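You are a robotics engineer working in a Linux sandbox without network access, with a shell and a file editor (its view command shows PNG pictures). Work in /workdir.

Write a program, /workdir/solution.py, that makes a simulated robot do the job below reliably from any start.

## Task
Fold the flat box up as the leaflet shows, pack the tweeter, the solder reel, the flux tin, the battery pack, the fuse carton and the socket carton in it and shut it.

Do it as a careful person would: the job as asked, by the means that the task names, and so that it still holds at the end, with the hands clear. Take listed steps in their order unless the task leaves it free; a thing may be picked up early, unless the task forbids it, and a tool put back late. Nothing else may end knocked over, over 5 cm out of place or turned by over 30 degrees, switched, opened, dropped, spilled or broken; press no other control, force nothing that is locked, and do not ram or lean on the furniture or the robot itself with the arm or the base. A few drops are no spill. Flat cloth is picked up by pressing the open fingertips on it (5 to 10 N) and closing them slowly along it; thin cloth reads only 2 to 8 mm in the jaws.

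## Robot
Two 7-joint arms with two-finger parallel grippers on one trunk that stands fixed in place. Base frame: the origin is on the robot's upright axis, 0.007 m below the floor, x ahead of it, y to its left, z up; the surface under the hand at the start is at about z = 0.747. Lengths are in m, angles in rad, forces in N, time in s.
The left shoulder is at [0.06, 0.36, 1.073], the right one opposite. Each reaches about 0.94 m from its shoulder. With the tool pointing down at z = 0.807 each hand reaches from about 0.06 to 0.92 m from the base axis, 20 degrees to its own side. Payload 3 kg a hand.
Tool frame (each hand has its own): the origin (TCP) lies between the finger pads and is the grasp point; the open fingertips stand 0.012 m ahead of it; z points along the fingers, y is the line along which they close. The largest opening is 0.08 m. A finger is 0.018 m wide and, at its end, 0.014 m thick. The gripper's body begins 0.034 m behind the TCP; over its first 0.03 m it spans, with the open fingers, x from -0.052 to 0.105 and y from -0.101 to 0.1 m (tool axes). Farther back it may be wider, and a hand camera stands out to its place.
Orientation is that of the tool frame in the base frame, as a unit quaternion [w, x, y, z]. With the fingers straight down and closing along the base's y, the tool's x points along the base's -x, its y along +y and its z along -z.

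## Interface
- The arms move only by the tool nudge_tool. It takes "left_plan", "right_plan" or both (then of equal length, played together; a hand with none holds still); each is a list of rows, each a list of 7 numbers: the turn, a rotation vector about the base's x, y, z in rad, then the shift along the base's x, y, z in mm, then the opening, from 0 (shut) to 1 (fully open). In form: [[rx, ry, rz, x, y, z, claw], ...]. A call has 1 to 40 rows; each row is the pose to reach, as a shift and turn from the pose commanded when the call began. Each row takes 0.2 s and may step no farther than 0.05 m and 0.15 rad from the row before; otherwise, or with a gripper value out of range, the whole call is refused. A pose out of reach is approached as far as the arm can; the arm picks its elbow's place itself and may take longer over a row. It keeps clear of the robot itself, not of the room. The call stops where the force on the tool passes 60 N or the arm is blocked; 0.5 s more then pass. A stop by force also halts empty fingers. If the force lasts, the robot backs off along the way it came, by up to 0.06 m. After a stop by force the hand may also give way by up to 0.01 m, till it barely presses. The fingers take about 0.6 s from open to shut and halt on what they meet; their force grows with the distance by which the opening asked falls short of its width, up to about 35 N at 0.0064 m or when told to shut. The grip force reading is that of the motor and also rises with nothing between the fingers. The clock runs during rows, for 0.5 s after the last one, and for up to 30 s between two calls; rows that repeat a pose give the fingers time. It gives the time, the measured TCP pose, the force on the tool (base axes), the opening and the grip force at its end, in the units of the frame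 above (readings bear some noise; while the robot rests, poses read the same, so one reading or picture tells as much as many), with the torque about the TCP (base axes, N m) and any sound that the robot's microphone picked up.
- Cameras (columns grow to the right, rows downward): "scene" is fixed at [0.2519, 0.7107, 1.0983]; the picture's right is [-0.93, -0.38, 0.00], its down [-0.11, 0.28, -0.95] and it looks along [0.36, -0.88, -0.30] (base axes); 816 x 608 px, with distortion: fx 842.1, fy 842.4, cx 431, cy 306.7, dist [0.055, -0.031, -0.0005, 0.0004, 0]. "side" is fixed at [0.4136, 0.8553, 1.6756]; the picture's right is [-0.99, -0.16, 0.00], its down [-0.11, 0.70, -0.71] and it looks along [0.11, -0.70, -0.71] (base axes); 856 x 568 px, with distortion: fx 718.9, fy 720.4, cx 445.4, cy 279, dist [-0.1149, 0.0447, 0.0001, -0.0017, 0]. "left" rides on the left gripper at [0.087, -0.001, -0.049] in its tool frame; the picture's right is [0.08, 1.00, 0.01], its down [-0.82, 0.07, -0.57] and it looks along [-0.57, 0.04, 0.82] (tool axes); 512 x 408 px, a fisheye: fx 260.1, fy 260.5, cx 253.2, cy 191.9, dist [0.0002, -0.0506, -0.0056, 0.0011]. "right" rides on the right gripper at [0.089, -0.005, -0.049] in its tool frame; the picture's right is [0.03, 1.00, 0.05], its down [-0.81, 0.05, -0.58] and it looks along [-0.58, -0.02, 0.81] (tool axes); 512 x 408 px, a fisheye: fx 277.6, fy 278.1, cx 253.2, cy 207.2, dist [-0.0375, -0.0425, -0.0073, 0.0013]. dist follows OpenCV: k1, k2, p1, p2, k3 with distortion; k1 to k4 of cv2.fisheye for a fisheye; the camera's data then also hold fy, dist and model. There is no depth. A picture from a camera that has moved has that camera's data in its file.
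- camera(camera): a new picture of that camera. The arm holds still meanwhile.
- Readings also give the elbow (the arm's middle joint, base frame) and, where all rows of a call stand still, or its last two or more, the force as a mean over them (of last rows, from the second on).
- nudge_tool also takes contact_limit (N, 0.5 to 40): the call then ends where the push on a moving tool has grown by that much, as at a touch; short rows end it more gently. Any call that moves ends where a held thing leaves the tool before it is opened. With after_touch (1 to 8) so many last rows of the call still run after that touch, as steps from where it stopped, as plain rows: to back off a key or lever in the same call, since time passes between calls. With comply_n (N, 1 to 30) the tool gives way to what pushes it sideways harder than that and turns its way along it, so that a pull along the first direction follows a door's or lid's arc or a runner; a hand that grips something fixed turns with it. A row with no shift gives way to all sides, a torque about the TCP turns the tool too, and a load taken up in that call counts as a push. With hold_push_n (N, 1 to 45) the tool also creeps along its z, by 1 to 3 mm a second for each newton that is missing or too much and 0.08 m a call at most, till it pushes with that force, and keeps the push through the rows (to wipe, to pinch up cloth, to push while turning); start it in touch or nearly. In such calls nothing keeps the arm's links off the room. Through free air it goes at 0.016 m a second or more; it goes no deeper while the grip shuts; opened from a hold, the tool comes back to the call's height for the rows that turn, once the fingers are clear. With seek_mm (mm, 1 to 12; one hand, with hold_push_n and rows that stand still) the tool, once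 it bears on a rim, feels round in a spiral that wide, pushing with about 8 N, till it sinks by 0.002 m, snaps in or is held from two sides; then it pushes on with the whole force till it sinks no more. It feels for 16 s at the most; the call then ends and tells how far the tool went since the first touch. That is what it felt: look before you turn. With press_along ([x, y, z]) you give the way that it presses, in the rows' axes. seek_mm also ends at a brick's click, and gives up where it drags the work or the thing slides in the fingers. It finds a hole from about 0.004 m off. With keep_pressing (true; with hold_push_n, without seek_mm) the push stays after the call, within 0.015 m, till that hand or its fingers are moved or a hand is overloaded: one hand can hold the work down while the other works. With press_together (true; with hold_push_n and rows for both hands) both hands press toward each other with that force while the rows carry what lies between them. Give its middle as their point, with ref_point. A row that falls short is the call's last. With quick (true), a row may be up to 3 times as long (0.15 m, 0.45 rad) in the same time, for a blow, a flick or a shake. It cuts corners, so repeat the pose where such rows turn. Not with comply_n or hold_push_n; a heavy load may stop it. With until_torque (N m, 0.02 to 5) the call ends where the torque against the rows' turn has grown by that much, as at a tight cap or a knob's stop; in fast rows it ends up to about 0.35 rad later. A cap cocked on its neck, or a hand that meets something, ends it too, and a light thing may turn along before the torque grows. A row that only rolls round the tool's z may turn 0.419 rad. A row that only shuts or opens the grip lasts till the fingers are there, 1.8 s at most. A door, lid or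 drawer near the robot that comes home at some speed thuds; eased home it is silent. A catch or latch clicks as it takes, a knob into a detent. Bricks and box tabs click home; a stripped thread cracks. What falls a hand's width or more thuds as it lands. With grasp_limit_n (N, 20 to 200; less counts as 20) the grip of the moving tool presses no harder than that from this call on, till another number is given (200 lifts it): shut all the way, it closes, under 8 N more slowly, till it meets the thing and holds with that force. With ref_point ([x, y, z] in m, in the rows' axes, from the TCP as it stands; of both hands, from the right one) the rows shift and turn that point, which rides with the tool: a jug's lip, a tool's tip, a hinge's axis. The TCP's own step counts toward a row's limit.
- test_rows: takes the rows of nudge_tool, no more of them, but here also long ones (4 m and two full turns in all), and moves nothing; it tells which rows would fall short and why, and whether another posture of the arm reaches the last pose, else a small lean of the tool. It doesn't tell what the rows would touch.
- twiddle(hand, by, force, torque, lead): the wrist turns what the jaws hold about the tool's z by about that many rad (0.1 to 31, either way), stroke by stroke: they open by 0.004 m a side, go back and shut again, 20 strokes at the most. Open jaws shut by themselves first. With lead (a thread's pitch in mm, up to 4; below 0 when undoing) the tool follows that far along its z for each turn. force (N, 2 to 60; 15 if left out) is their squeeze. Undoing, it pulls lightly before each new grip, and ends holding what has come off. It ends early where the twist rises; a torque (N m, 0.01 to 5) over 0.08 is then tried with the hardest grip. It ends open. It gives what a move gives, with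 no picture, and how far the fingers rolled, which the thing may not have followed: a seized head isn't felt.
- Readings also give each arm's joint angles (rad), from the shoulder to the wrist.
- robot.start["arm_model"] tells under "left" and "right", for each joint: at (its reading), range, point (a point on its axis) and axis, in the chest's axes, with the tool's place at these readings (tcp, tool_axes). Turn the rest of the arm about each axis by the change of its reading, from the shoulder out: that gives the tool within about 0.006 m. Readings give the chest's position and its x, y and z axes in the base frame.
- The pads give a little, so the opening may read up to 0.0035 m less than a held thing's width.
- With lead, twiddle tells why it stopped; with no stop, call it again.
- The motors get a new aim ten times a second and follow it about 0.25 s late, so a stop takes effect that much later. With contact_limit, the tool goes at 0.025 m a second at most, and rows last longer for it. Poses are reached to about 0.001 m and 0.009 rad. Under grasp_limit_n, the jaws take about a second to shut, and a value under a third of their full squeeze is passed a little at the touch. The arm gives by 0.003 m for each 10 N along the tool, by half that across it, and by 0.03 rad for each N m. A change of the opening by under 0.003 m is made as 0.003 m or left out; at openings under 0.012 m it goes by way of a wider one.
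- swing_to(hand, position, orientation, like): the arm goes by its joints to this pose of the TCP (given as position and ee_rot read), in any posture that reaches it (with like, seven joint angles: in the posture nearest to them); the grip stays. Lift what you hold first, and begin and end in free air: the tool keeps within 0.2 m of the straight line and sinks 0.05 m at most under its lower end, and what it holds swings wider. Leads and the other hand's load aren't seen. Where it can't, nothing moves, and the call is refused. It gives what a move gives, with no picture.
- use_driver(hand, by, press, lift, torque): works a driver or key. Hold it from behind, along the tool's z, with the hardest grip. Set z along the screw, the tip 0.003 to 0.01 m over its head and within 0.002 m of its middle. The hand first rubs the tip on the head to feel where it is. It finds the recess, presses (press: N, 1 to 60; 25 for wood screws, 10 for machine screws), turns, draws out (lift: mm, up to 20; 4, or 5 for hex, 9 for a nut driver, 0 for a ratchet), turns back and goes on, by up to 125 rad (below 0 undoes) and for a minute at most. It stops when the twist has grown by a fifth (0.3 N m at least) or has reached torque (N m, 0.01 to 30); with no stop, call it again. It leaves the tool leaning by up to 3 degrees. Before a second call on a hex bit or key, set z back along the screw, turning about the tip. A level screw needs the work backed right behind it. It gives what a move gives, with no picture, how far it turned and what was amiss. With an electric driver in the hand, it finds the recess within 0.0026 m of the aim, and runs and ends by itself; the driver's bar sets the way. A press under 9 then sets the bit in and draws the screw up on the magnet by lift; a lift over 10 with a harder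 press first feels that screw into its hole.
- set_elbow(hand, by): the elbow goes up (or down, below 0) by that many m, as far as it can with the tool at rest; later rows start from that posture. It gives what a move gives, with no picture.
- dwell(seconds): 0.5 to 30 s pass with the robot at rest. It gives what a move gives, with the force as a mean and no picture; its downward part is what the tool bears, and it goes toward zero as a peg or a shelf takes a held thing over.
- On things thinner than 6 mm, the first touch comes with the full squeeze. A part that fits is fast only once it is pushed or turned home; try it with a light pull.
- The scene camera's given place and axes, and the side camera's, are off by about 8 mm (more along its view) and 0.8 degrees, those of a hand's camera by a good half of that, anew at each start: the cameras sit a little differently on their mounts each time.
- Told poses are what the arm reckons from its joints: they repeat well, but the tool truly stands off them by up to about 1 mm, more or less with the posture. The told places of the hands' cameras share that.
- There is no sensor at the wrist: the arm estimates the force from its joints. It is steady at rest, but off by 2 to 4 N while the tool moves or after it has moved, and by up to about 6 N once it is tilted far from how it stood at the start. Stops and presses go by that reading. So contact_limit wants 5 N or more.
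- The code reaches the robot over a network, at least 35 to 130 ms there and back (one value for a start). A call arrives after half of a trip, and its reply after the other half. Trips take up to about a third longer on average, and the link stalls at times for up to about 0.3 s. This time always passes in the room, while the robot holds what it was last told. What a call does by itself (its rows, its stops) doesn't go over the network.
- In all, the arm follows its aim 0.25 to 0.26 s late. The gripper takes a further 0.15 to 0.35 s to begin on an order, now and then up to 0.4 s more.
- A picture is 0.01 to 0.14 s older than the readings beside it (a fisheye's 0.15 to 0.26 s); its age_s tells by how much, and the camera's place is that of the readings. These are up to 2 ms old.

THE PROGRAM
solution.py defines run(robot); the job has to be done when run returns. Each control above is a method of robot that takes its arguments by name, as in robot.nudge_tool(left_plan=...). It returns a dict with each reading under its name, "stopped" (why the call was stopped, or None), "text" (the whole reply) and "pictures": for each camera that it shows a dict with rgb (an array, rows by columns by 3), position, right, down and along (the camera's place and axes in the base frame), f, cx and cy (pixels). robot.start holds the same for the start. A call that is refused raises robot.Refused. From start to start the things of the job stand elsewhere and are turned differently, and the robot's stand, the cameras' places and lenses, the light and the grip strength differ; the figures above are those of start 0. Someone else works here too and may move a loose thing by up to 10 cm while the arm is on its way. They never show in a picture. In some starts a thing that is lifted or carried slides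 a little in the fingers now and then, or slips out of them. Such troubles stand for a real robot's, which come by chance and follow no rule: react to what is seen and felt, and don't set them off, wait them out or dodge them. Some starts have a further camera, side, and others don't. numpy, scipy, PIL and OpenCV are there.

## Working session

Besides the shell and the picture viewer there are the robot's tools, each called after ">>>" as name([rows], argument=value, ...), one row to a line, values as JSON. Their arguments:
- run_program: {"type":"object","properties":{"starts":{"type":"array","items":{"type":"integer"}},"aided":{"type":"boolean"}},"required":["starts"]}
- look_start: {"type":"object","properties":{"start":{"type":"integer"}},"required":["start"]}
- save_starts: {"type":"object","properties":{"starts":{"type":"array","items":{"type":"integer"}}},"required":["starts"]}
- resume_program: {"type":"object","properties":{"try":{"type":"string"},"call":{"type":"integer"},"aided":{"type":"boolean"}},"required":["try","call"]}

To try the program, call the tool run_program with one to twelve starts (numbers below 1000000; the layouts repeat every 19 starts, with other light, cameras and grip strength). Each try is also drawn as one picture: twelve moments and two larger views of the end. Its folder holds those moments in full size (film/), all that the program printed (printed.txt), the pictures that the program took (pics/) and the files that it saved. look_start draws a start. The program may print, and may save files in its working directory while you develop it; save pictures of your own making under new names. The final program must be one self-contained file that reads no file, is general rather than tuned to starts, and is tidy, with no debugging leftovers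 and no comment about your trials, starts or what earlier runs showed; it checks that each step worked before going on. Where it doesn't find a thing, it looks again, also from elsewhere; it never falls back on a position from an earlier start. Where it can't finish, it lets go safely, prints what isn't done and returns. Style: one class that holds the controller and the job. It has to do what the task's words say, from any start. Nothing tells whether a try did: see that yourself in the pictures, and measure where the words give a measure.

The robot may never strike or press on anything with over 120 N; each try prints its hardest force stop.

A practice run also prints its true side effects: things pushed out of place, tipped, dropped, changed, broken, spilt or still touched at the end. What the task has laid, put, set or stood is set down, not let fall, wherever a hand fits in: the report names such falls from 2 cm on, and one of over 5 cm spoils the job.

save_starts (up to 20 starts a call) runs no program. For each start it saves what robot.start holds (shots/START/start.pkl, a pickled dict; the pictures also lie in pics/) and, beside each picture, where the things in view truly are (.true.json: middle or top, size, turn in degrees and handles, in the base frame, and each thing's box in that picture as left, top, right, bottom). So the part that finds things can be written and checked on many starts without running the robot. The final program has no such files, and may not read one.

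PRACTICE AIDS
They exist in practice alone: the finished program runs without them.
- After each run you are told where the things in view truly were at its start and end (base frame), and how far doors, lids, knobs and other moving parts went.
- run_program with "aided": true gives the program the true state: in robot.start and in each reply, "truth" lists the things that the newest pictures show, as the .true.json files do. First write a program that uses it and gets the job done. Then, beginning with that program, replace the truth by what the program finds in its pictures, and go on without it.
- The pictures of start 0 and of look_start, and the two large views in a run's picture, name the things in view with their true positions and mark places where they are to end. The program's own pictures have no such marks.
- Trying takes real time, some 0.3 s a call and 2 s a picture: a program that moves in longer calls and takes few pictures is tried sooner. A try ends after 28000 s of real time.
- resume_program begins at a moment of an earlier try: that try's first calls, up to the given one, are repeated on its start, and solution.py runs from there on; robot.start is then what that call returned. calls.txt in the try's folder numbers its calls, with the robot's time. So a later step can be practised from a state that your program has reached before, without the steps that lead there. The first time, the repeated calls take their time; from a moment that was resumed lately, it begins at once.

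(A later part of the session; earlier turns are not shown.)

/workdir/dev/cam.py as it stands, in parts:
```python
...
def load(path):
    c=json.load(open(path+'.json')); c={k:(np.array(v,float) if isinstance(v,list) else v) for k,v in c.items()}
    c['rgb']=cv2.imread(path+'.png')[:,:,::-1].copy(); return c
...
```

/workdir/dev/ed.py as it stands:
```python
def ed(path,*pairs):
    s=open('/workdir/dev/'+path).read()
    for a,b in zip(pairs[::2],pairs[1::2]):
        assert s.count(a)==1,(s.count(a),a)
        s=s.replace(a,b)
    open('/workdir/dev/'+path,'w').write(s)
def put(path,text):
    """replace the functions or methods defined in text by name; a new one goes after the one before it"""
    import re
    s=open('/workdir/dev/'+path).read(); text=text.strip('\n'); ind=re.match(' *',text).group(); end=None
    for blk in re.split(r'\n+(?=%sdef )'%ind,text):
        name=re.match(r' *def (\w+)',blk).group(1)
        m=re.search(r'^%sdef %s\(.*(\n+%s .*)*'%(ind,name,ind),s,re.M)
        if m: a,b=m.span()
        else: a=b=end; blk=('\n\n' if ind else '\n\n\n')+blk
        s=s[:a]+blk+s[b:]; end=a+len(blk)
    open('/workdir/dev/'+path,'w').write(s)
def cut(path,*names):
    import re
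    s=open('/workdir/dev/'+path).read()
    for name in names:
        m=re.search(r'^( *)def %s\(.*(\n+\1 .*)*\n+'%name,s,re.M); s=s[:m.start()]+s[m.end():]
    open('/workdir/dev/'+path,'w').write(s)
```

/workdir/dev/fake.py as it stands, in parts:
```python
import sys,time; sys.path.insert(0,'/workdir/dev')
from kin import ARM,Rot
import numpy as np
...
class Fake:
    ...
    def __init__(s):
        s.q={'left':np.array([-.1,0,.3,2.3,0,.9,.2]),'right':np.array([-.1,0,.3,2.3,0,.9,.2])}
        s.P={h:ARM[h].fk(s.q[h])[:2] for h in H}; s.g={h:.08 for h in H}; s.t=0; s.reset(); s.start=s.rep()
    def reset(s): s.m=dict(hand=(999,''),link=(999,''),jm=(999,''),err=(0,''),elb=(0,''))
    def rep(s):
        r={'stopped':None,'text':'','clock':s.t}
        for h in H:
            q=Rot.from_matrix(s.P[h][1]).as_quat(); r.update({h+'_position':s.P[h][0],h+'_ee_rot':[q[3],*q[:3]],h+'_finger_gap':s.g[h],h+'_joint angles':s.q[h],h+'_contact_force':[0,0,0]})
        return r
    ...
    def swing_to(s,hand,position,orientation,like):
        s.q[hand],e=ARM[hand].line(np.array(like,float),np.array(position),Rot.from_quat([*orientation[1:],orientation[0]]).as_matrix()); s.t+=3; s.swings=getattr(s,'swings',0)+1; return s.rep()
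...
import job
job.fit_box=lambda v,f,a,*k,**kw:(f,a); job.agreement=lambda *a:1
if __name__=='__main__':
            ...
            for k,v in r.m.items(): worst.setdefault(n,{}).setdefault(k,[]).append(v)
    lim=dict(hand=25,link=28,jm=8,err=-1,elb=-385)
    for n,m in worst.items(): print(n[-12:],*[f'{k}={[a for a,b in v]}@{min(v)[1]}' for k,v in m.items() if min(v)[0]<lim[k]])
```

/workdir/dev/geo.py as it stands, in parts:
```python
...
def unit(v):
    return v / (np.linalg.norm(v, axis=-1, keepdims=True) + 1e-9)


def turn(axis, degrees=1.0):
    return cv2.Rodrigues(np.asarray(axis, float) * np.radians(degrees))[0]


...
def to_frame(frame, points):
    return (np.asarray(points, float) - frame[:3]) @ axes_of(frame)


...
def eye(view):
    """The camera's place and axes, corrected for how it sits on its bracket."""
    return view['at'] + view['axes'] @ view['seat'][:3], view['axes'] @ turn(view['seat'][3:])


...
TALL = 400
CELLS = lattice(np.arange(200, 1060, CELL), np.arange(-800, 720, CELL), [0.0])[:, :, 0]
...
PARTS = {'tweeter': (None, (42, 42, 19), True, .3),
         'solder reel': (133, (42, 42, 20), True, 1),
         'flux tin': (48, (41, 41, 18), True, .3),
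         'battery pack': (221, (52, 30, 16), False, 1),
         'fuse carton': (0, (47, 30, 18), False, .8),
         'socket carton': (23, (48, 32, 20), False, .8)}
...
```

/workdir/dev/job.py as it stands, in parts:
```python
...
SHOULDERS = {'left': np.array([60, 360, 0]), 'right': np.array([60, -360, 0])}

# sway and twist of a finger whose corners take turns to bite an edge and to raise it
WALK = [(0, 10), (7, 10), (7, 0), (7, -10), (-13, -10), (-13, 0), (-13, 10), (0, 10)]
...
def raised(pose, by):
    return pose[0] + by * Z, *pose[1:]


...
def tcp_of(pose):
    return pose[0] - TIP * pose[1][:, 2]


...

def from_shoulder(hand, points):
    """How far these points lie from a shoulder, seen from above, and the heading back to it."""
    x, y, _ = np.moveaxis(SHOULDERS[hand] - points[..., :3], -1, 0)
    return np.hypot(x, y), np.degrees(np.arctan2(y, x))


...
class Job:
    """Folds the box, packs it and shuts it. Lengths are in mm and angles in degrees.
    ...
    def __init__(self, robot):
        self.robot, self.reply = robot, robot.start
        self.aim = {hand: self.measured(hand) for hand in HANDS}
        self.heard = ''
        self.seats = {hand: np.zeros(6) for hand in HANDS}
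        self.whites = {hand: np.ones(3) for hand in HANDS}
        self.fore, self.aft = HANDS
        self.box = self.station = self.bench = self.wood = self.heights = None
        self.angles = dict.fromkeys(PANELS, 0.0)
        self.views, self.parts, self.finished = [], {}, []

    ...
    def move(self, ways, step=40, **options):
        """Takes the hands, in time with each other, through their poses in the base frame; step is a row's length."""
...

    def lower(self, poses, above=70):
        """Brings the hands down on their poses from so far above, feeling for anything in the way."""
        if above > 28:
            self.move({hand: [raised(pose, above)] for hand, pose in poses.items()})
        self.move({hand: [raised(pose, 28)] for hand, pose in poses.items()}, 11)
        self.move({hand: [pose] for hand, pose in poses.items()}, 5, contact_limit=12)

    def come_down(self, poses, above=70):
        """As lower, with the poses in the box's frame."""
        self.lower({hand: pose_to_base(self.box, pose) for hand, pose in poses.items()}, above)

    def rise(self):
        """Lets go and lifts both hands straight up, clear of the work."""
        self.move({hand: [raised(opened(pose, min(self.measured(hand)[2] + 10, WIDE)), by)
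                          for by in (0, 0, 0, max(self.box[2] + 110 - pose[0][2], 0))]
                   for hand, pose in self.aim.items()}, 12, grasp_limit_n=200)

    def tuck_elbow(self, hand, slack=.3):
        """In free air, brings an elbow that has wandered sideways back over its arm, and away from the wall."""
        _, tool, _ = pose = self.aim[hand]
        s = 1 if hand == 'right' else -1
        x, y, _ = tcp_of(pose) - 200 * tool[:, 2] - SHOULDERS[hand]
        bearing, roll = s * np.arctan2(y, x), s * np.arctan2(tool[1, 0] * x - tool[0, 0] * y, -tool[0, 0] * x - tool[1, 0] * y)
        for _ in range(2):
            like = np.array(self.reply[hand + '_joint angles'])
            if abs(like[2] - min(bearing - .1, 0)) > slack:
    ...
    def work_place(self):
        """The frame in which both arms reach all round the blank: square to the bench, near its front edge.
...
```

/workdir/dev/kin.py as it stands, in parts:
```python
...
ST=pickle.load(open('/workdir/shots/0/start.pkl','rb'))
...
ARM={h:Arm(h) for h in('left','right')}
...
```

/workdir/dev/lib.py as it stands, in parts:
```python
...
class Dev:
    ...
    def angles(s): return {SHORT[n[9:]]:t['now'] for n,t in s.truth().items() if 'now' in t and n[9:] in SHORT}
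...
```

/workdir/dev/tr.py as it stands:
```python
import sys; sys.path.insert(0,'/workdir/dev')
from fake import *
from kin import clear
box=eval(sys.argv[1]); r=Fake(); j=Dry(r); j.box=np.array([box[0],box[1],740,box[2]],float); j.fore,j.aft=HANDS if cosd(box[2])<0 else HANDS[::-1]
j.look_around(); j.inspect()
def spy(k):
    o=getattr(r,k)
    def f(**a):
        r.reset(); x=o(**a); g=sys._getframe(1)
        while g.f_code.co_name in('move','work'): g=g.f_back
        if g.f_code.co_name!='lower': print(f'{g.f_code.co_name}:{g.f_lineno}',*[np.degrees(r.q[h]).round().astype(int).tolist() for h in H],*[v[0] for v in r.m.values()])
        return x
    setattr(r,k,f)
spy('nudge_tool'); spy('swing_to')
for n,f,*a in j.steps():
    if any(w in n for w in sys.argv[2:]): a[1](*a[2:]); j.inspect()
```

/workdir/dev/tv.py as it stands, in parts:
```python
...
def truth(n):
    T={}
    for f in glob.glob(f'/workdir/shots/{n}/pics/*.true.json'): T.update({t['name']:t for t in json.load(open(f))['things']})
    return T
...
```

```bash
cd /workdir/dev; cp job.py job_ctx6.py; python - <<'E'
from ed import *
ed('job.py','''def from_shoulder(hand, points):''','''def arm_points(model, joints):
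    """Three points that ride on the tool, and the elbow, for these joint angles."""
    points = np.array(model['tcp']) + np.eye(3) / 5
    for k in range(6, -1, -1):
        pivot = np.array(model['point'][k])
        points = (np.array([*points, *[pivot] * (k == 3)]) - pivot) @ turn(model['axis'][k], np.degrees(joints[k] - model['at'][k])).T + pivot
    return 1000 * points


def from_shoulder(hand, points):''',
"self.robot, self.reply = robot, robot.start","self.robot, self.reply, self.arms = robot, robot.start, robot.start['arm_model']")
put('job.py','''
    def tuck_elbow(self, hand):
        """In free air, sets an elbow a little outward, where it keeps off both the other arm and the wall."""
        _, tool, _ = pose = self.aim[hand]
        model, joints = self.arms[hand], np.array(self.reply[hand + '_joint angles'])
        outward = unit(np.cross(Z, tcp_of(pose) - 200 * tool[:, 2] - SHOULDERS[hand]) * SHOULDERS[hand][1])
        held = arm_points(model, joints)[:3]

        def misfit(angles):
            *points, elbow = arm_points(model, angles)
            return np.r_[10 * (points - held).ravel(), (elbow - SHOULDERS[hand]) @ outward - ELBOWS[hand]]

        if abs(misfit(joints)[-1]) > SLACK:
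            low, high = np.transpose(model['range']) + [[.1], [-.1]]
            like = least_squares(misfit, np.clip(joints, low, high), bounds=(low, high), ftol=1e-3).x
            *xyz, w = Rotation.from_matrix(tool).as_quat().tolist()
            self.reply = self.robot.swing_to(hand=hand, position=(tcp_of(pose) / 1000).tolist(), orientation=[w, *xyz], like=like.tolist())
''')
ed('job.py',"# sway and twist of a finger","ELBOWS = {'left': 110, 'right': 0}\nSLACK = 35\n# sway and twist of a finger")
ed('fake.py',"s.start=s.rep()","s.start={**s.rep(),'arm_model':ST['arm_model']}","from kin import ARM,Rot","from kin import ARM,Rot,ST\nimport os")
ed('fake.py',"job.fit_box=","job.ELBOWS.update(eval(os.environ.get('E','{}')))\njob.fit_box=")
E
B="[(470,60,186),(490,60,173),(510,60,180),(540,40,187),(561,20,176),(511,-110,6),(490,-110,-5)]"
for e in 60 120 170; do (E="{'left':$e}" python fake.py "$B" > /tmp/f$e.txt 2>&1 &) ; done; sleep 100; tail -n 30 /tmp/f60.txt /tmp/f120.txt /tmp/f170.txt; nproc
```

```text
==> /tmp/f60.txt <==
he near side link=[25, 28, 25, 23, 25, 37, 30]@raise_edge:508 jm=[0, 0, 0, 0, 21, 31, 23]@lower:197 err=[-13, 0, 0, 0, 0, 0, 0]@lower:197
the far side link=[22, 40, 26, 10, 23, 21, 24]@raise_edge:508 jm=[0, 0, 0, 0, 21, 31, 23]@lower:198
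ides upright jm=[12, 0, 17, 0, 27, 31, 23]@lower:198
ar front ear jm=[1, 0, 0, 0, 24, 12, 4]@lower:199 err=[-17, 0, 0, 0, 0, 0, 0]@fold_ear:571 elb=[-327, -346, -323, -311, -325, -368, -410]@look_from:42
ar front ear link=[-15, 9, 5, 62, 51, 14, 42]@fold_ear:571 jm=[23, 31, 32, 5, 41, 31, 23]@fold_ear:571
e front wall link=[2, -7, -13, -24, 48, 43, 50]@fold_front:583 jm=[0, 29, 29, 32, 40, 27, 18]@raise_edge:508 err=[-90, 0, 0, 0, 0, 0, 0]@rise:207 elb=[-326, -352, -321, -306, -322, -391, -386]@look_from:42
ear back ear link=[83, 17, 16, 16, 68, 18, 16]@fold_ear:571 jm=[0, 20, 24, 27, 26, 30, 23]@lower:197 err=[-83, 0, 0, 0, 0, 0, 0]@look_from:42 elb=[-327, -355, -321, -306, -322, -352, -397]@look_from:42
far back ear link=[-29, -57, -54, -43, 50, 59, 36]@fold_ear:571 jm=[0, 28, 29, 34, 43, 29, 20]@lower:197 err=[-98, 0, 0, 0, 0, 0, 0]@lower:197
he back wall link=[-33, -24, -20, -2, 57, 14, 18]@fold_back:620 jm=[0, 30, 30, 35, 45, 30, 22]@lower:197 err=[-88, 0, 0, 0, 0, 0, 0]@look_from:42
he near wing link=[-52, 30, 33, 27, 33, 13, 22]@raise_edge:508 jm=[0, 25, 28, 34, 41, 2, 0]@fold_side:530 err=[-91, 0, 0, 0, 0, 0, -2]@raise_edge:508
the far wing link=[-50, 20, 15, 12, 12, 16, 30]@raise_edge:508 jm=[0, 25, 28, 34, 41, 2, 0]@fold_side:530 err=[-106, 0, 0, 0, 0, 0, 0]@pin:487 elb=[-328, -340, -326, -326, -345, -363, -391]@look_from:42
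ing the flap link=[-23, -55, -62, -56, 24, -62, 36]@raise_edge:508 jm=[0, 21, 28, 35, 30, 0, 0]@fold_flap:629 err=[-96, 0, 0, 0, 0, 0, 0]@lower:197 elb=[-331, -347, -330, -319, -335, -363, -391]@fold_flap:629
ting the lid link=[-52, -26, -44, 3, 37, -16, 35]@look_from:42 jm=[0, 0, 0, 12, 17, 0, 0]@look_from:42 err=[-98, -8, -91, 0, 0, -105, -175]@shut:694 elb=[-325, -352, -318, -299, -315, -359, -456]@look_from:42

==> /tmp/f120.txt <==
he near side link=[-56, 28, 25, 23, 25, 37, 30]@raise_edge:508 jm=[0, 9, 13, 19, 23, 31, 23]@raise_edge:508 err=[-91, 0, 0, 0, 0, 0, 0]@look_from:42
the far side link=[-45, 40, 26, 10, 23, 21, 24]@raise_edge:508 jm=[0, 9, 12, 18, 23, 31, 23]@fold_side:530 err=[-87, 0, 0, 0, 0, 0, 0]@fold_side:530
ides upright link=[-11, 62, 63, 60, 63, 48, 52]@set_sides:544 jm=[0, 11, 16, 25, 29, 31, 23]@lower:197 err=[-87, 0, 0, 0, 0, 0, 0]@look_from:42
ar front ear jm=[0, 10, 12, 19, 26, 12, 4]@lower:197 err=[-100, 0, 0, 0, 0, 0, 0]@look_from:42 elb=[-327, -346, -323, -311, -325, -368, -410]@look_from:42
ar front ear link=[66, 59, 66, 62, 58, 14, 42]@fold_ear:571 jm=[0, 32, 32, 36, 37, 31, 23]@lower:197 err=[-111, 0, 0, 0, 0, 0, 0]@look_from:42
e front wall link=[34, -6, -13, 35, 48, 43, 50]@fold_front:583 jm=[0, 4, 5, 18, 40, 27, 18]@lower:198 err=[-179, 0, 0, 0, 0, 0, 0]@lower:197 elb=[-326, -352, -321, -306, -322, -391, -386]@look_from:42
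ear back ear link=[89, 76, 83, 92, 83, 18, 16]@fold_ear:571 elb=[-327, -355, -321, -306, -322, -352, -397]@look_from:42
far back ear
he back wall link=[57, 57, 57, 57, 57, 14, 18]@fold_back:620
he near wing link=[37, 30, 33, 27, 33, 13, 22]@raise_edge:508 jm=[0, 25, 28, 35, 41, 3, 7]@lower:199
the far wing link=[18, 20, 15, 12, 12, -6, 30]@raise_edge:508 jm=[0, 25, 28, 35, 41, 4, 6]@pin:490 elb=[-328, -340, -326, -326, -345, -363, -391]@look_from:42
ing the flap link=[-65, 36, 25, 12, 24, -62, 36]@raise_edge:508 jm=[7, 21, 28, 34, 28, 0, 23]@lower:198 elb=[-331, -347, -330, -319, -335, -363, -391]@fold_flap:629
ting the lid link=[33, -20, 37, 31, 37, -16, 5]@look_from:42 jm=[0, 0, 2, 11, 19, 0, 2]@lower:198 err=[0, -177, 0, 0, 0, -105, -5]@look_from:42 elb=[-325, -352, -318, -299, -315, -359, -456]@look_from:42

==> /tmp/f170.txt <==
he near side link=[25, 28, 25, 23, 25, -26, 30]@raise_edge:508 jm=[0, 0, 0, 0, 0, 0, 0]@lower:199 err=[0, 0, 0, 0, 0, -29, 0]@raise_edge:508
the far side link=[22, 40, 26, 10, 23, 21, 24]@raise_edge:508 jm=[1, 0, 0, 0, 2, 0, 0]@lower:197
ides upright jm=[0, 0, 1, 0, 0, 0, 0]@lower:197
ar front ear jm=[9, 14, 16, 17, 14, 0, 0]@lower:198 elb=[-327, -346, -323, -311, -325, -368, -410]@look_from:42
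ar front ear link=[65, 66, 73, 62, 67, 14, 42]@fold_ear:571 jm=[18, 14, 15, 14, 12, 0, 0]@lower:199
e front wall jm=[1, 1, 2, 1, 1, 0, 0]@lower:199 elb=[-326, -352, -321, -306, -322, -391, -386]@look_from:42
ear back ear link=[101, 86, 95, 101, 93, 18, 16]@fold_ear:571 jm=[19, 20, 22, 22, 20, 0, 0]@fold_ear:571 elb=[-327, -355, -321, -306, -322, -352, -397]@look_from:42
far back ear jm=[17, 29, 27, 20, 22, 0, 1]@fold_ear:571
he back wall link=[57, 57, 57, 57, 57, 14, 18]@fold_back:620 jm=[11, 25, 24, 24, 21, 0, 0]@fold_back:614
he near wing link=[-22, -21, -30, -17, -10, 13, 22]@raise_edge:513 jm=[0, 0, 0, 0, 0, 0, 1]@fold_side:530 err=[-152, -143, -151, -171, -159, 0, 0]@raise_edge:508
the far wing link=[18, 20, 15, 23, 36, 16, 30]@raise_edge:508 jm=[0, 0, 0, 0, 0, 5, 0]@fold_side:530 err=[-8, 0, 0, -154, -152, 0, 0]@fold_side:537 elb=[-328, -340, -326, -326, -345, -363, -391]@look_from:42
ing the flap link=[13, 36, 25, 12, 35, 36, 36]@fold_flap:635 jm=[0, 0, 0, 0, 0, 15, 18]@lower:197 err=[0, 0, 0, -18, -179, 0, 0]@fold_flap:635 elb=[-331, -347, -330, -319, -335, -363, -391]@fold_flap:629
ting the lid link=[3, 14, 37, 31, 37, 26, 38]@shut:694 jm=[6, 2, 0, 1, 10, 0, 0]@raise_lid:676 err=[0, 0, -13, 0, 0, -168, -175]@shut:694 elb=[-325, -352, -318, -299, -315, -359, -456]@look_from:42
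2
```

```bash
cd /workdir/dev; python -c "
from kin import *
print(np.degrees(ARM['left'].rng).round().tolist())"; E="{'left':120}" python tr.py "(490,60,173)" "near side" "near front" "locking" | cut -c1-130
```

```text
[[-164.0, 164.0], [-99.0, 99.0], [-164.0, 164.0], [6.0, 174.0], [-164.0, 164.0], [-33.0, 179.0], [-209.0, 119.0]]
fold_side:530 [-65, 28, 79, 162, -56, 18, -31] [7, 36, 22, 109, -4, 30, -55] 173 169 12 0 -328
tuck_elbow:226 [-63, 20, 82, 165, -34, 12, -45] [7, 36, 22, 109, -4, 30, -55] 999 999 999 0 0
tuck_elbow:226 [-63, 20, 82, 165, -34, 12, -45] [26, 34, 4, 108, 17, 31, -68] 999 999 999 0 0
pin:487 [-63, 20, 82, 165, -34, 12, -45] [28, 46, 9, 105, 13, 24, -81] 132 63 9 0 -220
pin:490 [-63, 20, 82, 165, -34, 12, -45] [28, 47, 9, 104, 13, 23, -82] 137 61 9 0 -217
raise_edge:506 [29, 21, 6, 156, -32, 4, -31] [28, 47, 9, 104, 13, 23, -82] 80 46 15 0 -216
raise_edge:508 [23, 21, 10, 155, -41, 5, -35] [28, 47, 9, 104, 13, 23, -82] 74 41 15 0 -216
raise_edge:508 [17, 22, 14, 153, -48, 7, -30] [28, 47, 9, 104, 13, 23, -82] 71 39 16 0 -216
raise_edge:508 [7, 24, 22, 152, -56, 10, -24] [28, 47, 9, 104, 13, 23, -82] 69 36 18 0 -216
raise_edge:513 [3, 20, 29, 153, -45, 13, -23] [28, 47, 9, 104, 13, 23, -82] 74 28 21 0 -216
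fold_side:536 [-9, 22, 33, 159, -44, -1, -31] [28, 47, 9, 104, 13, 23, -82] 87 40 15 0 -216
fold_side:537 [-63, 20, 82, 165, -37, 12, -44] [26, 34, 3, 108, 17, 31, -68] 95 58 9 0 -249
look_from:42 [-89, 21, 110, 142, -27, 49, -27] [26, -5, -4, 138, 0, 46, -66] 185 162 11 0 -341
pin:487 [-89, 21, 110, 142, -27, 49, -27] [30, 36, 11, 128, 26, 7, -70] 209 106 32 0 -224
pin:490 [-89, 21, 110, 142, -27, 49, -27] [30, 37, 12, 128, 26, 7, -70] 219 110 32 0 -221
fold_ear:571 [-21, 31, 40, 145, -46, 13, -38] [30, 37, 12, 128, 26, 7, -70] 98 66 17 0 -220
fold_ear:573 [-50, 23, 64, 152, -33, 19, -53] [30, 37, 12, 128, 26, 7, -70] 98 66 22 0 -220
rise:207 [-61, 21, 77, 153, -28, 23, -56] [33, 18, 7, 133, 22, 20, -63] 143 106 21 0 -255
look_from:42 [-94, 18, 114, 142, -22, 47, -30] [27, -5, -5, 138, -1, 46, -66] 173 130 22 0 -342
pin:487 [-94, 18, 114, 142, -22, 47, -30] [30, 36, 11, 128, 27, 8, -70] 209 105 32 0 -223
pin:490 [-94, 18, 114, 142, -22, 47, -30] [30, 37, 11, 128, 27, 7, -71] 219 108 32 0 -219
raise_edge:506 [-118, -37, 140, 136, 60, 26, -36] [30, 37, 11, 128, 27, 7, -71] 136 46 24 0 -218
raise_edge:508 [-123, -34, 145, 137, 55, 23, -23] [30, 37, 11, 128, 27, 7, -71] 141 49 6 0 -218
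raise_edge:508 [-124, -34, 146, 137, 55, 23, -23] [30, 37, 11, 128, 27, 7, -71] 139 47 4 0 -218
raise_edge:513 [-107, -23, 133, 140, 36, 29, -12] [30, 37, 11, 128, 27, 7, -71] 101 36 17 0 -218
fold_front:581 [-120, -27, 148, 136, 57, 28, -27] [30, 37, 11, 128, 27, 7, -71] 60 13 16 0 -218
fold_front:583 [-120, -27, 148, 136, 57, 28, -27] [40, 10, -10, 145, 4, 25, -57] 60 13 16 0 -286
squeeze:600 [-114, -30, 146, 134, 51, 27, -18] [40, 10, -10, 145, 4, 25, -57] 146 66 16 0 -286
squeeze:600 [-110, -34, 144, 133, 47, 27, -12] [40, 10, -10, 145, 4, 25, -57] 141 48 19 0 -286
squeeze:600 [-112, -36, 143, 129, 44, 35, -11] [40, 10, -10, 145, 4, 25, -57] 144 51 21 0 -286
squeeze:600 [-114, -37, 143, 125, 41, 43, -10] [40, 10, -10, 145, 4, 25, -57] 149 59 21 0 -286
squeeze:600 [-115, -38, 143, 123, 40, 47, -9] [40, 10, -10, 145, 4, 25, -57] 156 70 21 0 -286
squeeze:600 [-115, -38, 143, 123, 40, 47, -9] [40, 10, -10, 145, 4, 25, -57] 156 70 21 0 -286
squeeze:600 [-116, -39, 143, 123, 41, 47, -10] [40, 10, -10, 145, 4, 25, -57] 157 69 21 0 -286
squeeze:600 [-116, -40, 144, 123, 41, 46, -10] [40, 10, -10, 145, 4, 25, -57] 159 68 20 0 -286
squeeze:600 [-116, -40, 144, 123, 41, 46, -10] [40, 10, -10, 145, 4, 25, -57] 159 67 20 0 -286
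squeeze:600 [-116, -40, 144, 123, 42, 46, -10] [40, 10, -10, 145, 4, 25, -57] 159 67 20 0 -286
squeeze:600 [-117, -41, 144, 123, 42, 46, -10] [40, 10, -10, 145, 4, 25, -57] 160 66 20 0 -286
squeeze:600 [-117, -41, 145, 123, 42, 46, -11] [40, 10, -10, 145, 4, 25, -57] 160 66 19 0 -286
squeeze:600 [-117, -41, 145, 122, 42, 46, -11] [40, 10, -10, 145, 4, 25, -57] 161 65 19 0 -286
squeeze:600 [-116, -39, 143, 123, 40, 47, -10] [40, 10, -10, 145, 4, 25, -57] 157 66 20 0 -286
squeeze:600 [-114, -35, 140, 125, 37, 49, -8] [40, 10, -10, 145, 4, 25, -57] 150 70 21 0 -286
rise:207 [-108, -25, 133, 126, 29, 55, -2] [40, 8, -11, 145, 3, 27, -57] 142 74 24 0 -291
look_from:42 [-104, 13, 124, 143, -15, 45, -35] [36, -5, -15, 138, -2, 46, -65] 153 96 29 0 -346
tuck_elbow:226 [-87, 23, 108, 142, -29, 50, -25] [36, -5, -15, 138, -2, 46, -65] 999 999 999 0 0
```

```bash
cd /workdir/dev; python - <<'E'
from ed import *
put('job.py','''
    def lower(self, poses, above=70):
        """Brings the hands down on their poses from so far above, feeling for anything in the way."""
        if above > 28:
            self.move({hand: [raised(pose, above)] for hand, pose in poses.items()})
            for hand in poses:
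                self.tuck_elbow(hand)
        self.move({hand: [raised(pose, 28)] for hand, pose in poses.items()}, 11)
        self.move({hand: [pose] for hand, pose in poses.items()}, 5, contact_limit=12)

    def tuck_elbow(self, hand):
        """In free air, brings an elbow that has wandered back to where it keeps off both the other arm and the wall."""
        model, joints = self.arms[hand], np.array(self.reply[hand + '_joint angles'])
        now, plain = arm_points(model, joints), np.array([.2, .4, .1, 2.2, 0, .6, joints[6]])

        def misfit(angles):
            *points, elbow = arm_points(model, angles)
            return np.r_[(points - now[:3]).ravel(), (elbow[1] - ELBOWS[hand]) / ELBOWS['w'], (angles - plain)[:5:2]]

        like = least_squares(misfit, plain, ftol=1e-3).x
        if abs(like - joints).max() > .3:
            *xyz, w = Rotation.from_matrix(self.aim[hand][1]).as_quat().tolist()
            self.reply = self.robot.swing_to(hand=hand, position=(tcp_of(self.aim[hand]) / 1000).tolist(),
                                             orientation=[w, *xyz], like=like.tolist())
''')
ed('job.py',"ELBOWS = {'left': 110, 'right': 0}\nSLACK = 35\n","ELBOWS = {'left': 450, 'right': -340, 'w': 100}\n")
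ed('fake.py',"    lim=dict(","    print('swings',r.swings)\n    lim=dict(")
E
B="[(470,60,186),(490,60,173),(540,40,187),(561,20,176),(511,-110,6),(490,-110,-5)]"
(E="{'left':450}" python fake.py "$B" > /tmp/f1.txt 2>&1 &) ; E="{'left':550,'right':-350}" python fake.py "$B" > /tmp/f2.txt 2>&1; sleep 3; tail -n 30 /tmp/f1.txt /tmp/f2.txt
```

```text
==> /tmp/f1.txt <==
swings 39
he near side link=[32, 45, 25, 33, 26, 25]@raise_edge:507 jm=[4, 7, 16, 21, 31, 23]@fold_side:536
the far side link=[47, 56, 28, 42, 24, 34]@raise_edge:507 jm=[6, 8, 18, 23, 31, 23]@fold_side:529
ides upright
ar front ear link=[11, 38, 52, 65, 65, 58]@fold_ear:570 jm=[5, 11, 16, 23, 12, 5]@lower:196
ar front ear
e front wall
ear back ear link=[65, 59, 76, 84, 19, 18]@fold_ear:570
far back ear link=[24, 35, 72, 75, 59, 49]@fold_ear:570
he back wall link=[57, 57, 57, 57, 19, 29]@fold_back:619
he near wing jm=[22, 25, 34, 39, 2, 6]@fold_side:536
the far wing link=[18, 20, 10, 12, 37, 49]@raise_edge:507 jm=[22, 25, 34, 39, 3, 7]@fold_side:536
ing the flap link=[14, 36, 16, 23, 36, 36]@fold_flap:634
ting the lid link=[38, -13, 39, 43, 22, 5]@look_from:42 jm=[1, 0, 13, 16, 2, 0]@shut:685 err=[0, -177, 0, 0, 0, 0]@look_from:42 elb=[-328, -339, -334, -341, -385, -406]@look_from:42

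==> /tmp/f2.txt <==
swings 41
he near side jm=[4, 10, 19, 22, 28, 23]@fold_side:536
the far side link=[44, 53, 37, 45, 20, 25]@raise_edge:507 jm=[5, 11, 19, 22, 26, 23]@fold_side:529
ides upright
ar front ear link=[13, 28, 53, 94, 71, 68]@fold_ear:570 jm=[4, 11, 17, 23, 12, 5]@lower:196
ar front ear
e front wall jm=[0, 29, 17, 39, 25, 18]@raise_edge:507 elb=[-331, -329, -324, -343, -365, -402]@look_from:42
ear back ear link=[101, 101, 101, 101, 19, 20]@fold_ear:570
far back ear
he back wall link=[57, 57, 57, 57, 18, 34]@fold_back:619
he near wing link=[32, 30, 26, 29, 33, 33]@raise_edge:512 jm=[22, 25, 25, 23, 3, 9]@fold_side:536
the far wing link=[17, 20, 7, 12, 37, 51]@raise_edge:507 jm=[22, 25, 24, 21, 6, 10]@fold_side:536
ing the flap link=[25, 36, 27, 32, 36, 36]@fold_flap:634
ting the lid link=[22, 25, 37, 43, 21, 21]@raise_lid:675 jm=[6, 0, 12, 17, 2, 0]@shut:685 err=[0, -6, 0, 0, 0, 0]@shut:689 elb=[-328, -340, -315, -343, -384, -407]@look_from:42
```

```bash
cd /workdir/dev; export E="{'left':480}"; python tr.py "(490,60,173)" "far wing" "flap" "shut" | cut -c1-130; python tr.py "(490,-110,-5)" "shut" | cut -c1-130
```

```text
fold_side:529 [41, 16, 17, 143, 17, 13, -56] [-10, 23, 19, 129, 12, 26, -85] 173 145 25 0 -366
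tuck_elbow:224 [-17, 43, 66, 137, -66, 30, 2] [-10, 23, 19, 129, 12, 26, -85] 999 999 999 0 0
pin:486 [4, 55, 47, 118, -74, 27, 26] [-10, 23, 19, 129, 12, 26, -85] 132 104 44 0 -366
pin:489 [5, 56, 46, 117, -75, 27, 27] [-10, 23, 19, 129, 12, 26, -85] 137 109 43 0 -366
raise_edge:505 [5, 56, 46, 117, -75, 27, 27] [15, 36, 1, 121, -2, 23, -66] 71 33 43 0 -320
raise_edge:507 [5, 56, 46, 117, -75, 27, 27] [19, 35, -3, 122, 4, 23, -60] 64 31 43 0 -351
raise_edge:507 [5, 56, 46, 117, -75, 27, 27] [21, 35, -5, 122, 7, 23, -62] 61 28 43 0 -344
raise_edge:507 [5, 56, 46, 117, -75, 27, 27] [23, 35, -6, 123, 9, 23, -64] 59 25 43 0 -338
raise_edge:512 [5, 56, 46, 117, -75, 27, 27] [22, 32, -5, 124, 6, 24, -71] 65 34 43 0 -279
fold_side:535 [5, 56, 46, 117, -75, 27, 27] [4, 33, 10, 124, 20, 20, -88] 81 56 43 0 -327
fold_side:536 [-17, 43, 65, 137, -66, 30, 2] [1, 22, 9, 129, 20, 27, -91] 92 73 37 0 -344
look_from:42 [-79, 37, 101, 140, -45, 58, -14] [12, -5, 10, 138, 1, 46, -67] 181 145 29 0 -339
tuck_elbow:224 [28, -7, -7, 143, -1, 44, -46] [12, -5, 10, 138, 1, 46, -67] 999 999 999 0 0
fold_flap:628 [28, -7, -7, 143, -1, 44, -46] [4, 2, 5, 151, 0, 27, 16] 289 201 23 0 -346
tuck_elbow:224 [-11, 57, 58, 109, -57, 41, -22] [4, 2, 5, 151, 0, 27, 16] 999 999 999 0 0
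pin:486 [-6, 63, 50, 105, -62, 36, -20] [4, 2, 5, 151, 0, 27, 16] 114 87 23 0 -346
pin:489 [-5, 64, 49, 105, -63, 36, -20] [4, 2, 5, 151, 0, 27, 16] 122 88 23 0 -346
raise_edge:505 [-5, 64, 49, 105, -63, 36, -20] [8, 24, 2, 147, -5, 9, 22] 64 64 27 0 -330
raise_edge:507 [-5, 64, 49, 105, -63, 36, -20] [10, 24, 1, 148, -2, 8, 30] 65 63 21 0 -342
raise_edge:507 [-5, 64, 49, 105, -63, 36, -20] [10, 24, 1, 148, -3, 8, 31] 62 60 21 0 -341
raise_edge:507 [-5, 64, 49, 105, -63, 36, -20] [10, 24, 1, 147, -4, 9, 32] 60 58 21 0 -342
raise_edge:512 [-5, 64, 49, 105, -63, 36, -20] [7, 21, 4, 148, -7, 12, 25] 57 51 26 0 -331
fold_flap:633 [-5, 64, 49, 105, -63, 36, -20] [9, 22, 4, 146, -7, 12, 27] 45 36 27 0 -330
fold_flap:634 [-44, 45, 67, 135, -56, 35, -34] [9, 22, 4, 146, -7, 12, 27] 40 38 28 0 -323
fold_flap:635 [-44, 45, 67, 135, -56, 35, -34] [10, 23, 4, 146, -7, 11, 27] 229 248 28 0 -322
fold_flap:637 [-44, 45, 67, 135, -56, 35, -34] [1, 9, 7, 151, -3, 20, 17] 232 249 23 0 -348
look_from:42 [-82, 31, 103, 141, -39, 54, -18] [6, -5, 16, 138, 2, 46, -68] 274 248 23 0 -347
tuck_elbow:224 [28, -7, -7, 143, -1, 44, -46] [6, -5, 16, 138, 2, 46, -68] 999 999 999 0 0
tuck_elbow:224 [-34, 19, 55, 142, -5, 24, -73] [5, 28, 6, 137, -11, 16, -77] 999 999 999 0 0
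pin:486 [-19, 30, 38, 140, -16, 15, -67] [5, 28, 6, 137, -11, 16, -77] 332 272 34 0 -333
pin:489 [-18, 31, 37, 139, -17, 14, -67] [5, 28, 6, 137, -11, 16, -77] 332 272 34 0 -333
raise_lid:673 [-18, 31, 37, 139, -17, 14, -67] [15, 16, 16, 119, -6, 45, -63] 182 159 35 0 -329
raise_lid:675 [-18, 31, 37, 139, -17, 14, -67] [22, 35, 17, 97, -6, 58, -55] 73 74 35 0 -293
raise_lid:677 [-18, 31, 37, 139, -17, 14, -67] [18, 23, 16, 112, -7, 48, -60] 91 91 35 0 -278
shut:685 [-19, -14, 85, 167, 20, -5, -70] [18, 23, 16, 112, -7, 48, -60] 107 98 1 0 -278
shut:687 [-22, -14, 86, 166, 19, -5, -70] [18, 23, 16, 112, -7, 48, -60] 101 94 8 0 -278
shut:688 [-41, -12, 98, 162, 13, -5, -71] [19, 19, 17, 119, -6, 46, -58] 32 47 8 0 -280
shut:689 [-118, -25, 161, 166, 0, -33, -71] [26, 44, 17, 92, -2, 55, -46] 32 51 0 -4 -277
shut:690 [-113, -24, 158, 168, 0, -33, -68] [26, 46, 16, 89, -2, 57, -47] 49 99 0 -7 -217
shut:691 [-100, -21, 149, 173, 0, -33, -64] [32, 38, 11, 102, -10, 41, -35] 67 73 0 -6 -215
shut:693 [-100, -21, 149, 173, 0, -33, -64] [33, 43, 10, 99, -11, 39, -34] 64 49 0 0 -210
rise:208 [-106, -1, 164, 174, 43, -20, -101] [32, 35, 11, 101, -9, 45, -35] 57 48 0 -76 -215
look_from:42 [-129, -3, 164, 141, 131, -20, -185] [13, -5, 9, 138, 1, 46, -67] 50 -10 0 -177 -336
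tuck_elbow:224 [38, -8, -18, 143, -3, 44, -44] [13, -5, 9, 138, 1, 46, -67] 999 999 999 0 0
tuck_elbow:224 [-21, 27, 39, 122, -27, 39, -74] [-4, -15, 20, 151, 8, 44, -45] 999 999 999 0 0
pin:486 [-13, 41, 28, 119, -38, 30, -67] [2, 20, 20, 146, 33, 11, -97] 332 240 27 0 -326
pin:489 [-13, 41, 28, 119, -38, 30, -67] [2, 22, 21, 146, 33, 9, -97] 332 238 28 0 -326
raise_lid:673 [-3, 31, 42, 105, -25, 53, -59] [2, 22, 21, 146, 33, 9, -97] 182 103 28 0 -326
raise_lid:675 [13, 49, 38, 81, -26, 68, -52] [2, 22, 21, 146, 33, 9, -97] 73 32 28 0 -326
raise_lid:677 [3, 38, 40, 98, -27, 57, -56] [2, 22, 21, 146, 33, 9, -97] 91 41 28 0 -326
shut:685 [3, 38, 40, 98, -27, 57, -56] [44, -5, 2, 159, -74, 13, 12] 107 61 0 0 -381
shut:687 [3, 38, 40, 98, -27, 57, -56] [43, -4, 1, 159, -74, 13, 11] 101 95 15 0 -318
shut:688 [1, 33, 42, 106, -26, 54, -54] [41, -1, -1, 155, -75, 11, 7] 32 51 16 0 -317
shut:689 [19, 57, 36, 77, -24, 66, -43] [31, 15, 1, 151, -142, 12, 68] 32 44 17 0 -314
shut:690 [20, 60, 35, 73, -24, 68, -44] [32, 14, 2, 153, -141, 13, 69] 51 52 21 0 -275
shut:691 [20, 49, 32, 89, -31, 50, -32] [35, 9, 2, 157, -134, 13, 65] 69 48 17 0 -284
shut:693 [22, 53, 30, 87, -33, 49, -31] [35, 9, 2, 157, -134, 13, 65] 66 45 17 0 -284
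rise:208 [20, 47, 33, 88, -30, 54, -33] [34, -6, -2, 165, -109, 8, 34] 65 46 9 0 -336
look_from:42 [-19, 9, 45, 125, -8, 49, -69] [45, -17, -30, 151, -12, 44, -31] 50 60 3 0 -409
tuck_elbow:224 [-19, 9, 45, 125, -8, 49, -69] [9, -15, 7, 151, 3, 44, -41] 999 999 999 0 0
tuck_elbow:224 [0, 7, 25, 125, -4, 49, -72] [9, -15, 7, 151, 3, 44, -41] 999 999 999 0 0
```

```bash
cd /workdir/dev; ls ../runs | tr '\n' ' '; echo; cat summ.py; python - <<'E'
from tv import *
for n in range(19):
    T=truth(n)
    print(n,[ (k[:9],np.round(np.array(v.get('centre',v.get('top',[0,0,0]))[:2])*1000).astype(int).tolist()) for k,v in T.items() if k not in PARTS and not k.startswith('flat box ') and 'box:' not in k])
E
```

```text
002_start0 004_start15 005_start15 006_start15 007_start15 008_start15 009_start15 010_start15 011_start15 012_start15 013_start15 014_start15 015_start3 016_start3 017_start3 018_start3 019_start3 020_start3 021_start3 022_start3 023_start3 024_start3 025_start3 026_start3 027_start3 028_start3 029_start3 030_start3 031_start3 032_start3 033_start3 034_start3 035_start3 036_start3 037_start3 038_start3 039_start3 040_start3 041_start3 042_start3 043_start3 044_start3 045_start3 046_start3 047_start3 048_start0 048_start13 048_start16 048_start18 048_start4 048_start8 049_start1 049_start14 049_start6 050_start13 050_start6 050_start8 051_start18 052_start18 053_start18 054_start18 055_start18 056_start18 057_start1 057_start13 057_start18 057_start8 058_start8 
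import json,glob,pickle,numpy as np
import sys
for s in map(int,sys.argv[1:]):
    th={}
    for f in sorted(glob.glob(f'shots/{s}/pics/*.true.json')):
        for t in json.load(open(f))['things']: th[t['name']]=t
    d=pickle.load(open(f'shots/{s}/start.pkl','rb'))
    b=th['flat box']
    print(s,s%19,list(d['pictures']),b['centre'],b['size'],b['yaw'],b['foot_top_z'],th['flat box inside']['size'],'L',d['left_position'],'R',d['right_position'])
    print('    ',' '.join(f"{n.split()[0]}({t['centre'][0]:.2f},{t['centre'][1]:.2f};{int(t['size'][0]*1000)}x{int(t['size'][1]*1000)}x{int(t['size'][2]*1000)} t{t['tilt']})" for n,t in th.items() if not n.startswith('flat')))
    if s==0: print([n for n in th])
0 [('flat box', [524, 15])]
1 [('flat box', [558, 194])]
2 [('flat box', [519, -24]), ('blue jack', [610, 456])]
3 [('flat box', [514, 82])]
4 [('flat box', [599, 6]), ('green jac', [566, 457]), ('yellow ja', [464, 454])]
5 [('flat box', [532, 61])]
6 [('flat box', [477, -91])]
7 [('flat box', [509, 93])]
8 [('flat box', [703, -104])]
9 [('flat box', [527, 16]), ('leaflet', [830, 103])]
10 [('flat box', [612, -56])]
11 [('flat box', [539, -21])]
12 [('flat box', [527, -51])]
13 [('flat box', [555, 38])]
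14 [('flat box', [672, -7])]
15 [('flat box', [625, -66])]
16 [('flat box', [563, 21])]
17 [('flat box', [537, 28])]
18 [('flat box', [567, 58]), ('blue jack', [565, 419])]
```

```bash
cd /workdir/dev; python - <<'E'
from tv import *
import job
from job import *
for r in sorted(glob.glob('/workdir/runs/04[9]*')+glob.glob('/workdir/runs/05[017]*')):
    ps=sorted([p for p in glob.glob(r+'/[0-9]*.pkl')],key=lambda p:int(p.split('/')[-1][:-4]))
    if not ps: continue
    D=pickle.load(open(ps[0],'rb'))
    if D.get('bench') is None: continue
    j=Job.__new__(Job); j.__dict__.update(D)
    try:
        a,b,_=np.moveaxis(to_frame(j.bench,CELLS),-1,0); m=(j.heights>=TALL)&(b<-20)&(abs(CELLS[...,1])<250)
        print(r[-11:],j.bench,j.work_place(),(-a[m]).min().round(),CELLS[m][:,1].min(),CELLS[m][:,1].max())
    except Exception as e: print(r,e)
E
```

```text
/049_start1 [ 415.5 -493.9  748.6  186. ] [469.3  60.  748.6 186. ] 412.0 -168.0 248.0
049_start14 [ 466.6 -597.7  742.4  183. ] [520.1  60.  742.4 183. ] 415.0 -248.0 248.0
/049_start6 [ 286.4 -583.6  750.   176. ] [431.4  60.  750.  176. ] 376.0 -248.0 248.0
050_start13 [ 468.7 -540.6  730.9  186. ] [ 511.4 -110.   730.9  366. ] 432.0 -216.0 248.0
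/050_start6 [ 286.4 -583.6  750.   176. ] [431.4  60.  750.  176. ] 375.0 -248.0 248.0
/050_start8 [ 426.7 -641.5  741.2  176. ] [560.9  20.  741.2 176. ] 404.0 -248.0 248.0
051_start18 [ 465.5 -616.   737.3  185. ] [506.3  60.  737.3 185. ] 368.0 -248.0 248.0
/057_start1 [ 415.5 -493.9  748.5  186. ] [469.3  60.  748.5 186. ] 412.0 -168.0 248.0
057_start13 [ 468.7 -540.6  730.9  186. ] [ 511.4 -110.   730.9  366. ] 432.0 -216.0 248.0
057_start18 [ 465.5 -616.   737.3  185. ] [506.3  60.  737.3 185. ] 371.0 -248.0 248.0
/057_start8 [ 426.7 -641.5  741.3  176. ] [560.9  20.  741.3 176. ] 406.0 -248.0 248.0
```

```bash
cd /workdir/dev; export E="{'left':480}"; python fake.py "[(431,60,176),(431,20,176),(431,-20,176),(469,60,186),(469,20,186),(431,-110,4),(431,-60,4)]"
```

```text
swings 41
he near side link=[44, 36, 29, 32, 28, 27, 25]@raise_edge:512 jm=[2, 5, 9, 4, 11, 17, 15]@fold_side:529
the far side jm=[1, 6, 11, 6, 11, 17, 15]@fold_side:529
ides upright link=[21, 62, 63, 65, 62, 51, 57]@set_sides:545 jm=[5, 11, 16, 12, 17, 17, 20]@lower:196
ar front ear link=[26, 17, 18, 10, 6, 34, 48]@fold_ear:570 jm=[1, 5, 10, 5, 9, 0, 2]@lower:199 elb=[-330, -341, -352, -331, -336, -375, -387]@look_from:42
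ar front ear link=[94, 90, 70, 86, 81, 22, 50]@fold_ear:570
e front wall jm=[10, 11, 6, 10, 0, 13, 15]@raise_edge:507 elb=[-336, -343, -348, -330, -337, -427, -348]@look_from:42
ear back ear link=[40, 76, 65, 84, 80, 16, 21]@fold_ear:570 jm=[12, 9, 5, 18, 15, 17, 13]@lower:196
far back ear link=[12, 35, 79, 27, 53, 46, 53]@fold_ear:570
he back wall link=[38, 57, 57, 57, 57, 9, 19]@fold_back:619
he near wing jm=[17, 21, 14, 21, 25, 0, 0]@fold_side:529 err=[0, 0, 0, 0, 0, -3, -82]@look_from:42
the far wing link=[25, 27, 33, 18, 23, 52, 52]@raise_edge:507 jm=[17, 21, 23, 21, 25, 0, 0]@fold_side:529 err=[0, 0, 0, 0, 0, -4, -82]@look_from:42
ing the flap link=[36, 36, 36, 14, 5, 36, 36]@fold_flap:634 jm=[14, 13, 12, 22, 25, 0, 9]@raise_edge:507
ting the lid link=[24, 45, 43, 35, 40, -8, 4]@raise_lid:675 jm=[0, 0, 3, 1, 5, 0, 0]@shut:685 err=[0, 0, 0, 0, 0, -90, 0]@look_from:42 elb=[-349, -358, -367, -329, -338, -398, -350]@look_from:42
```

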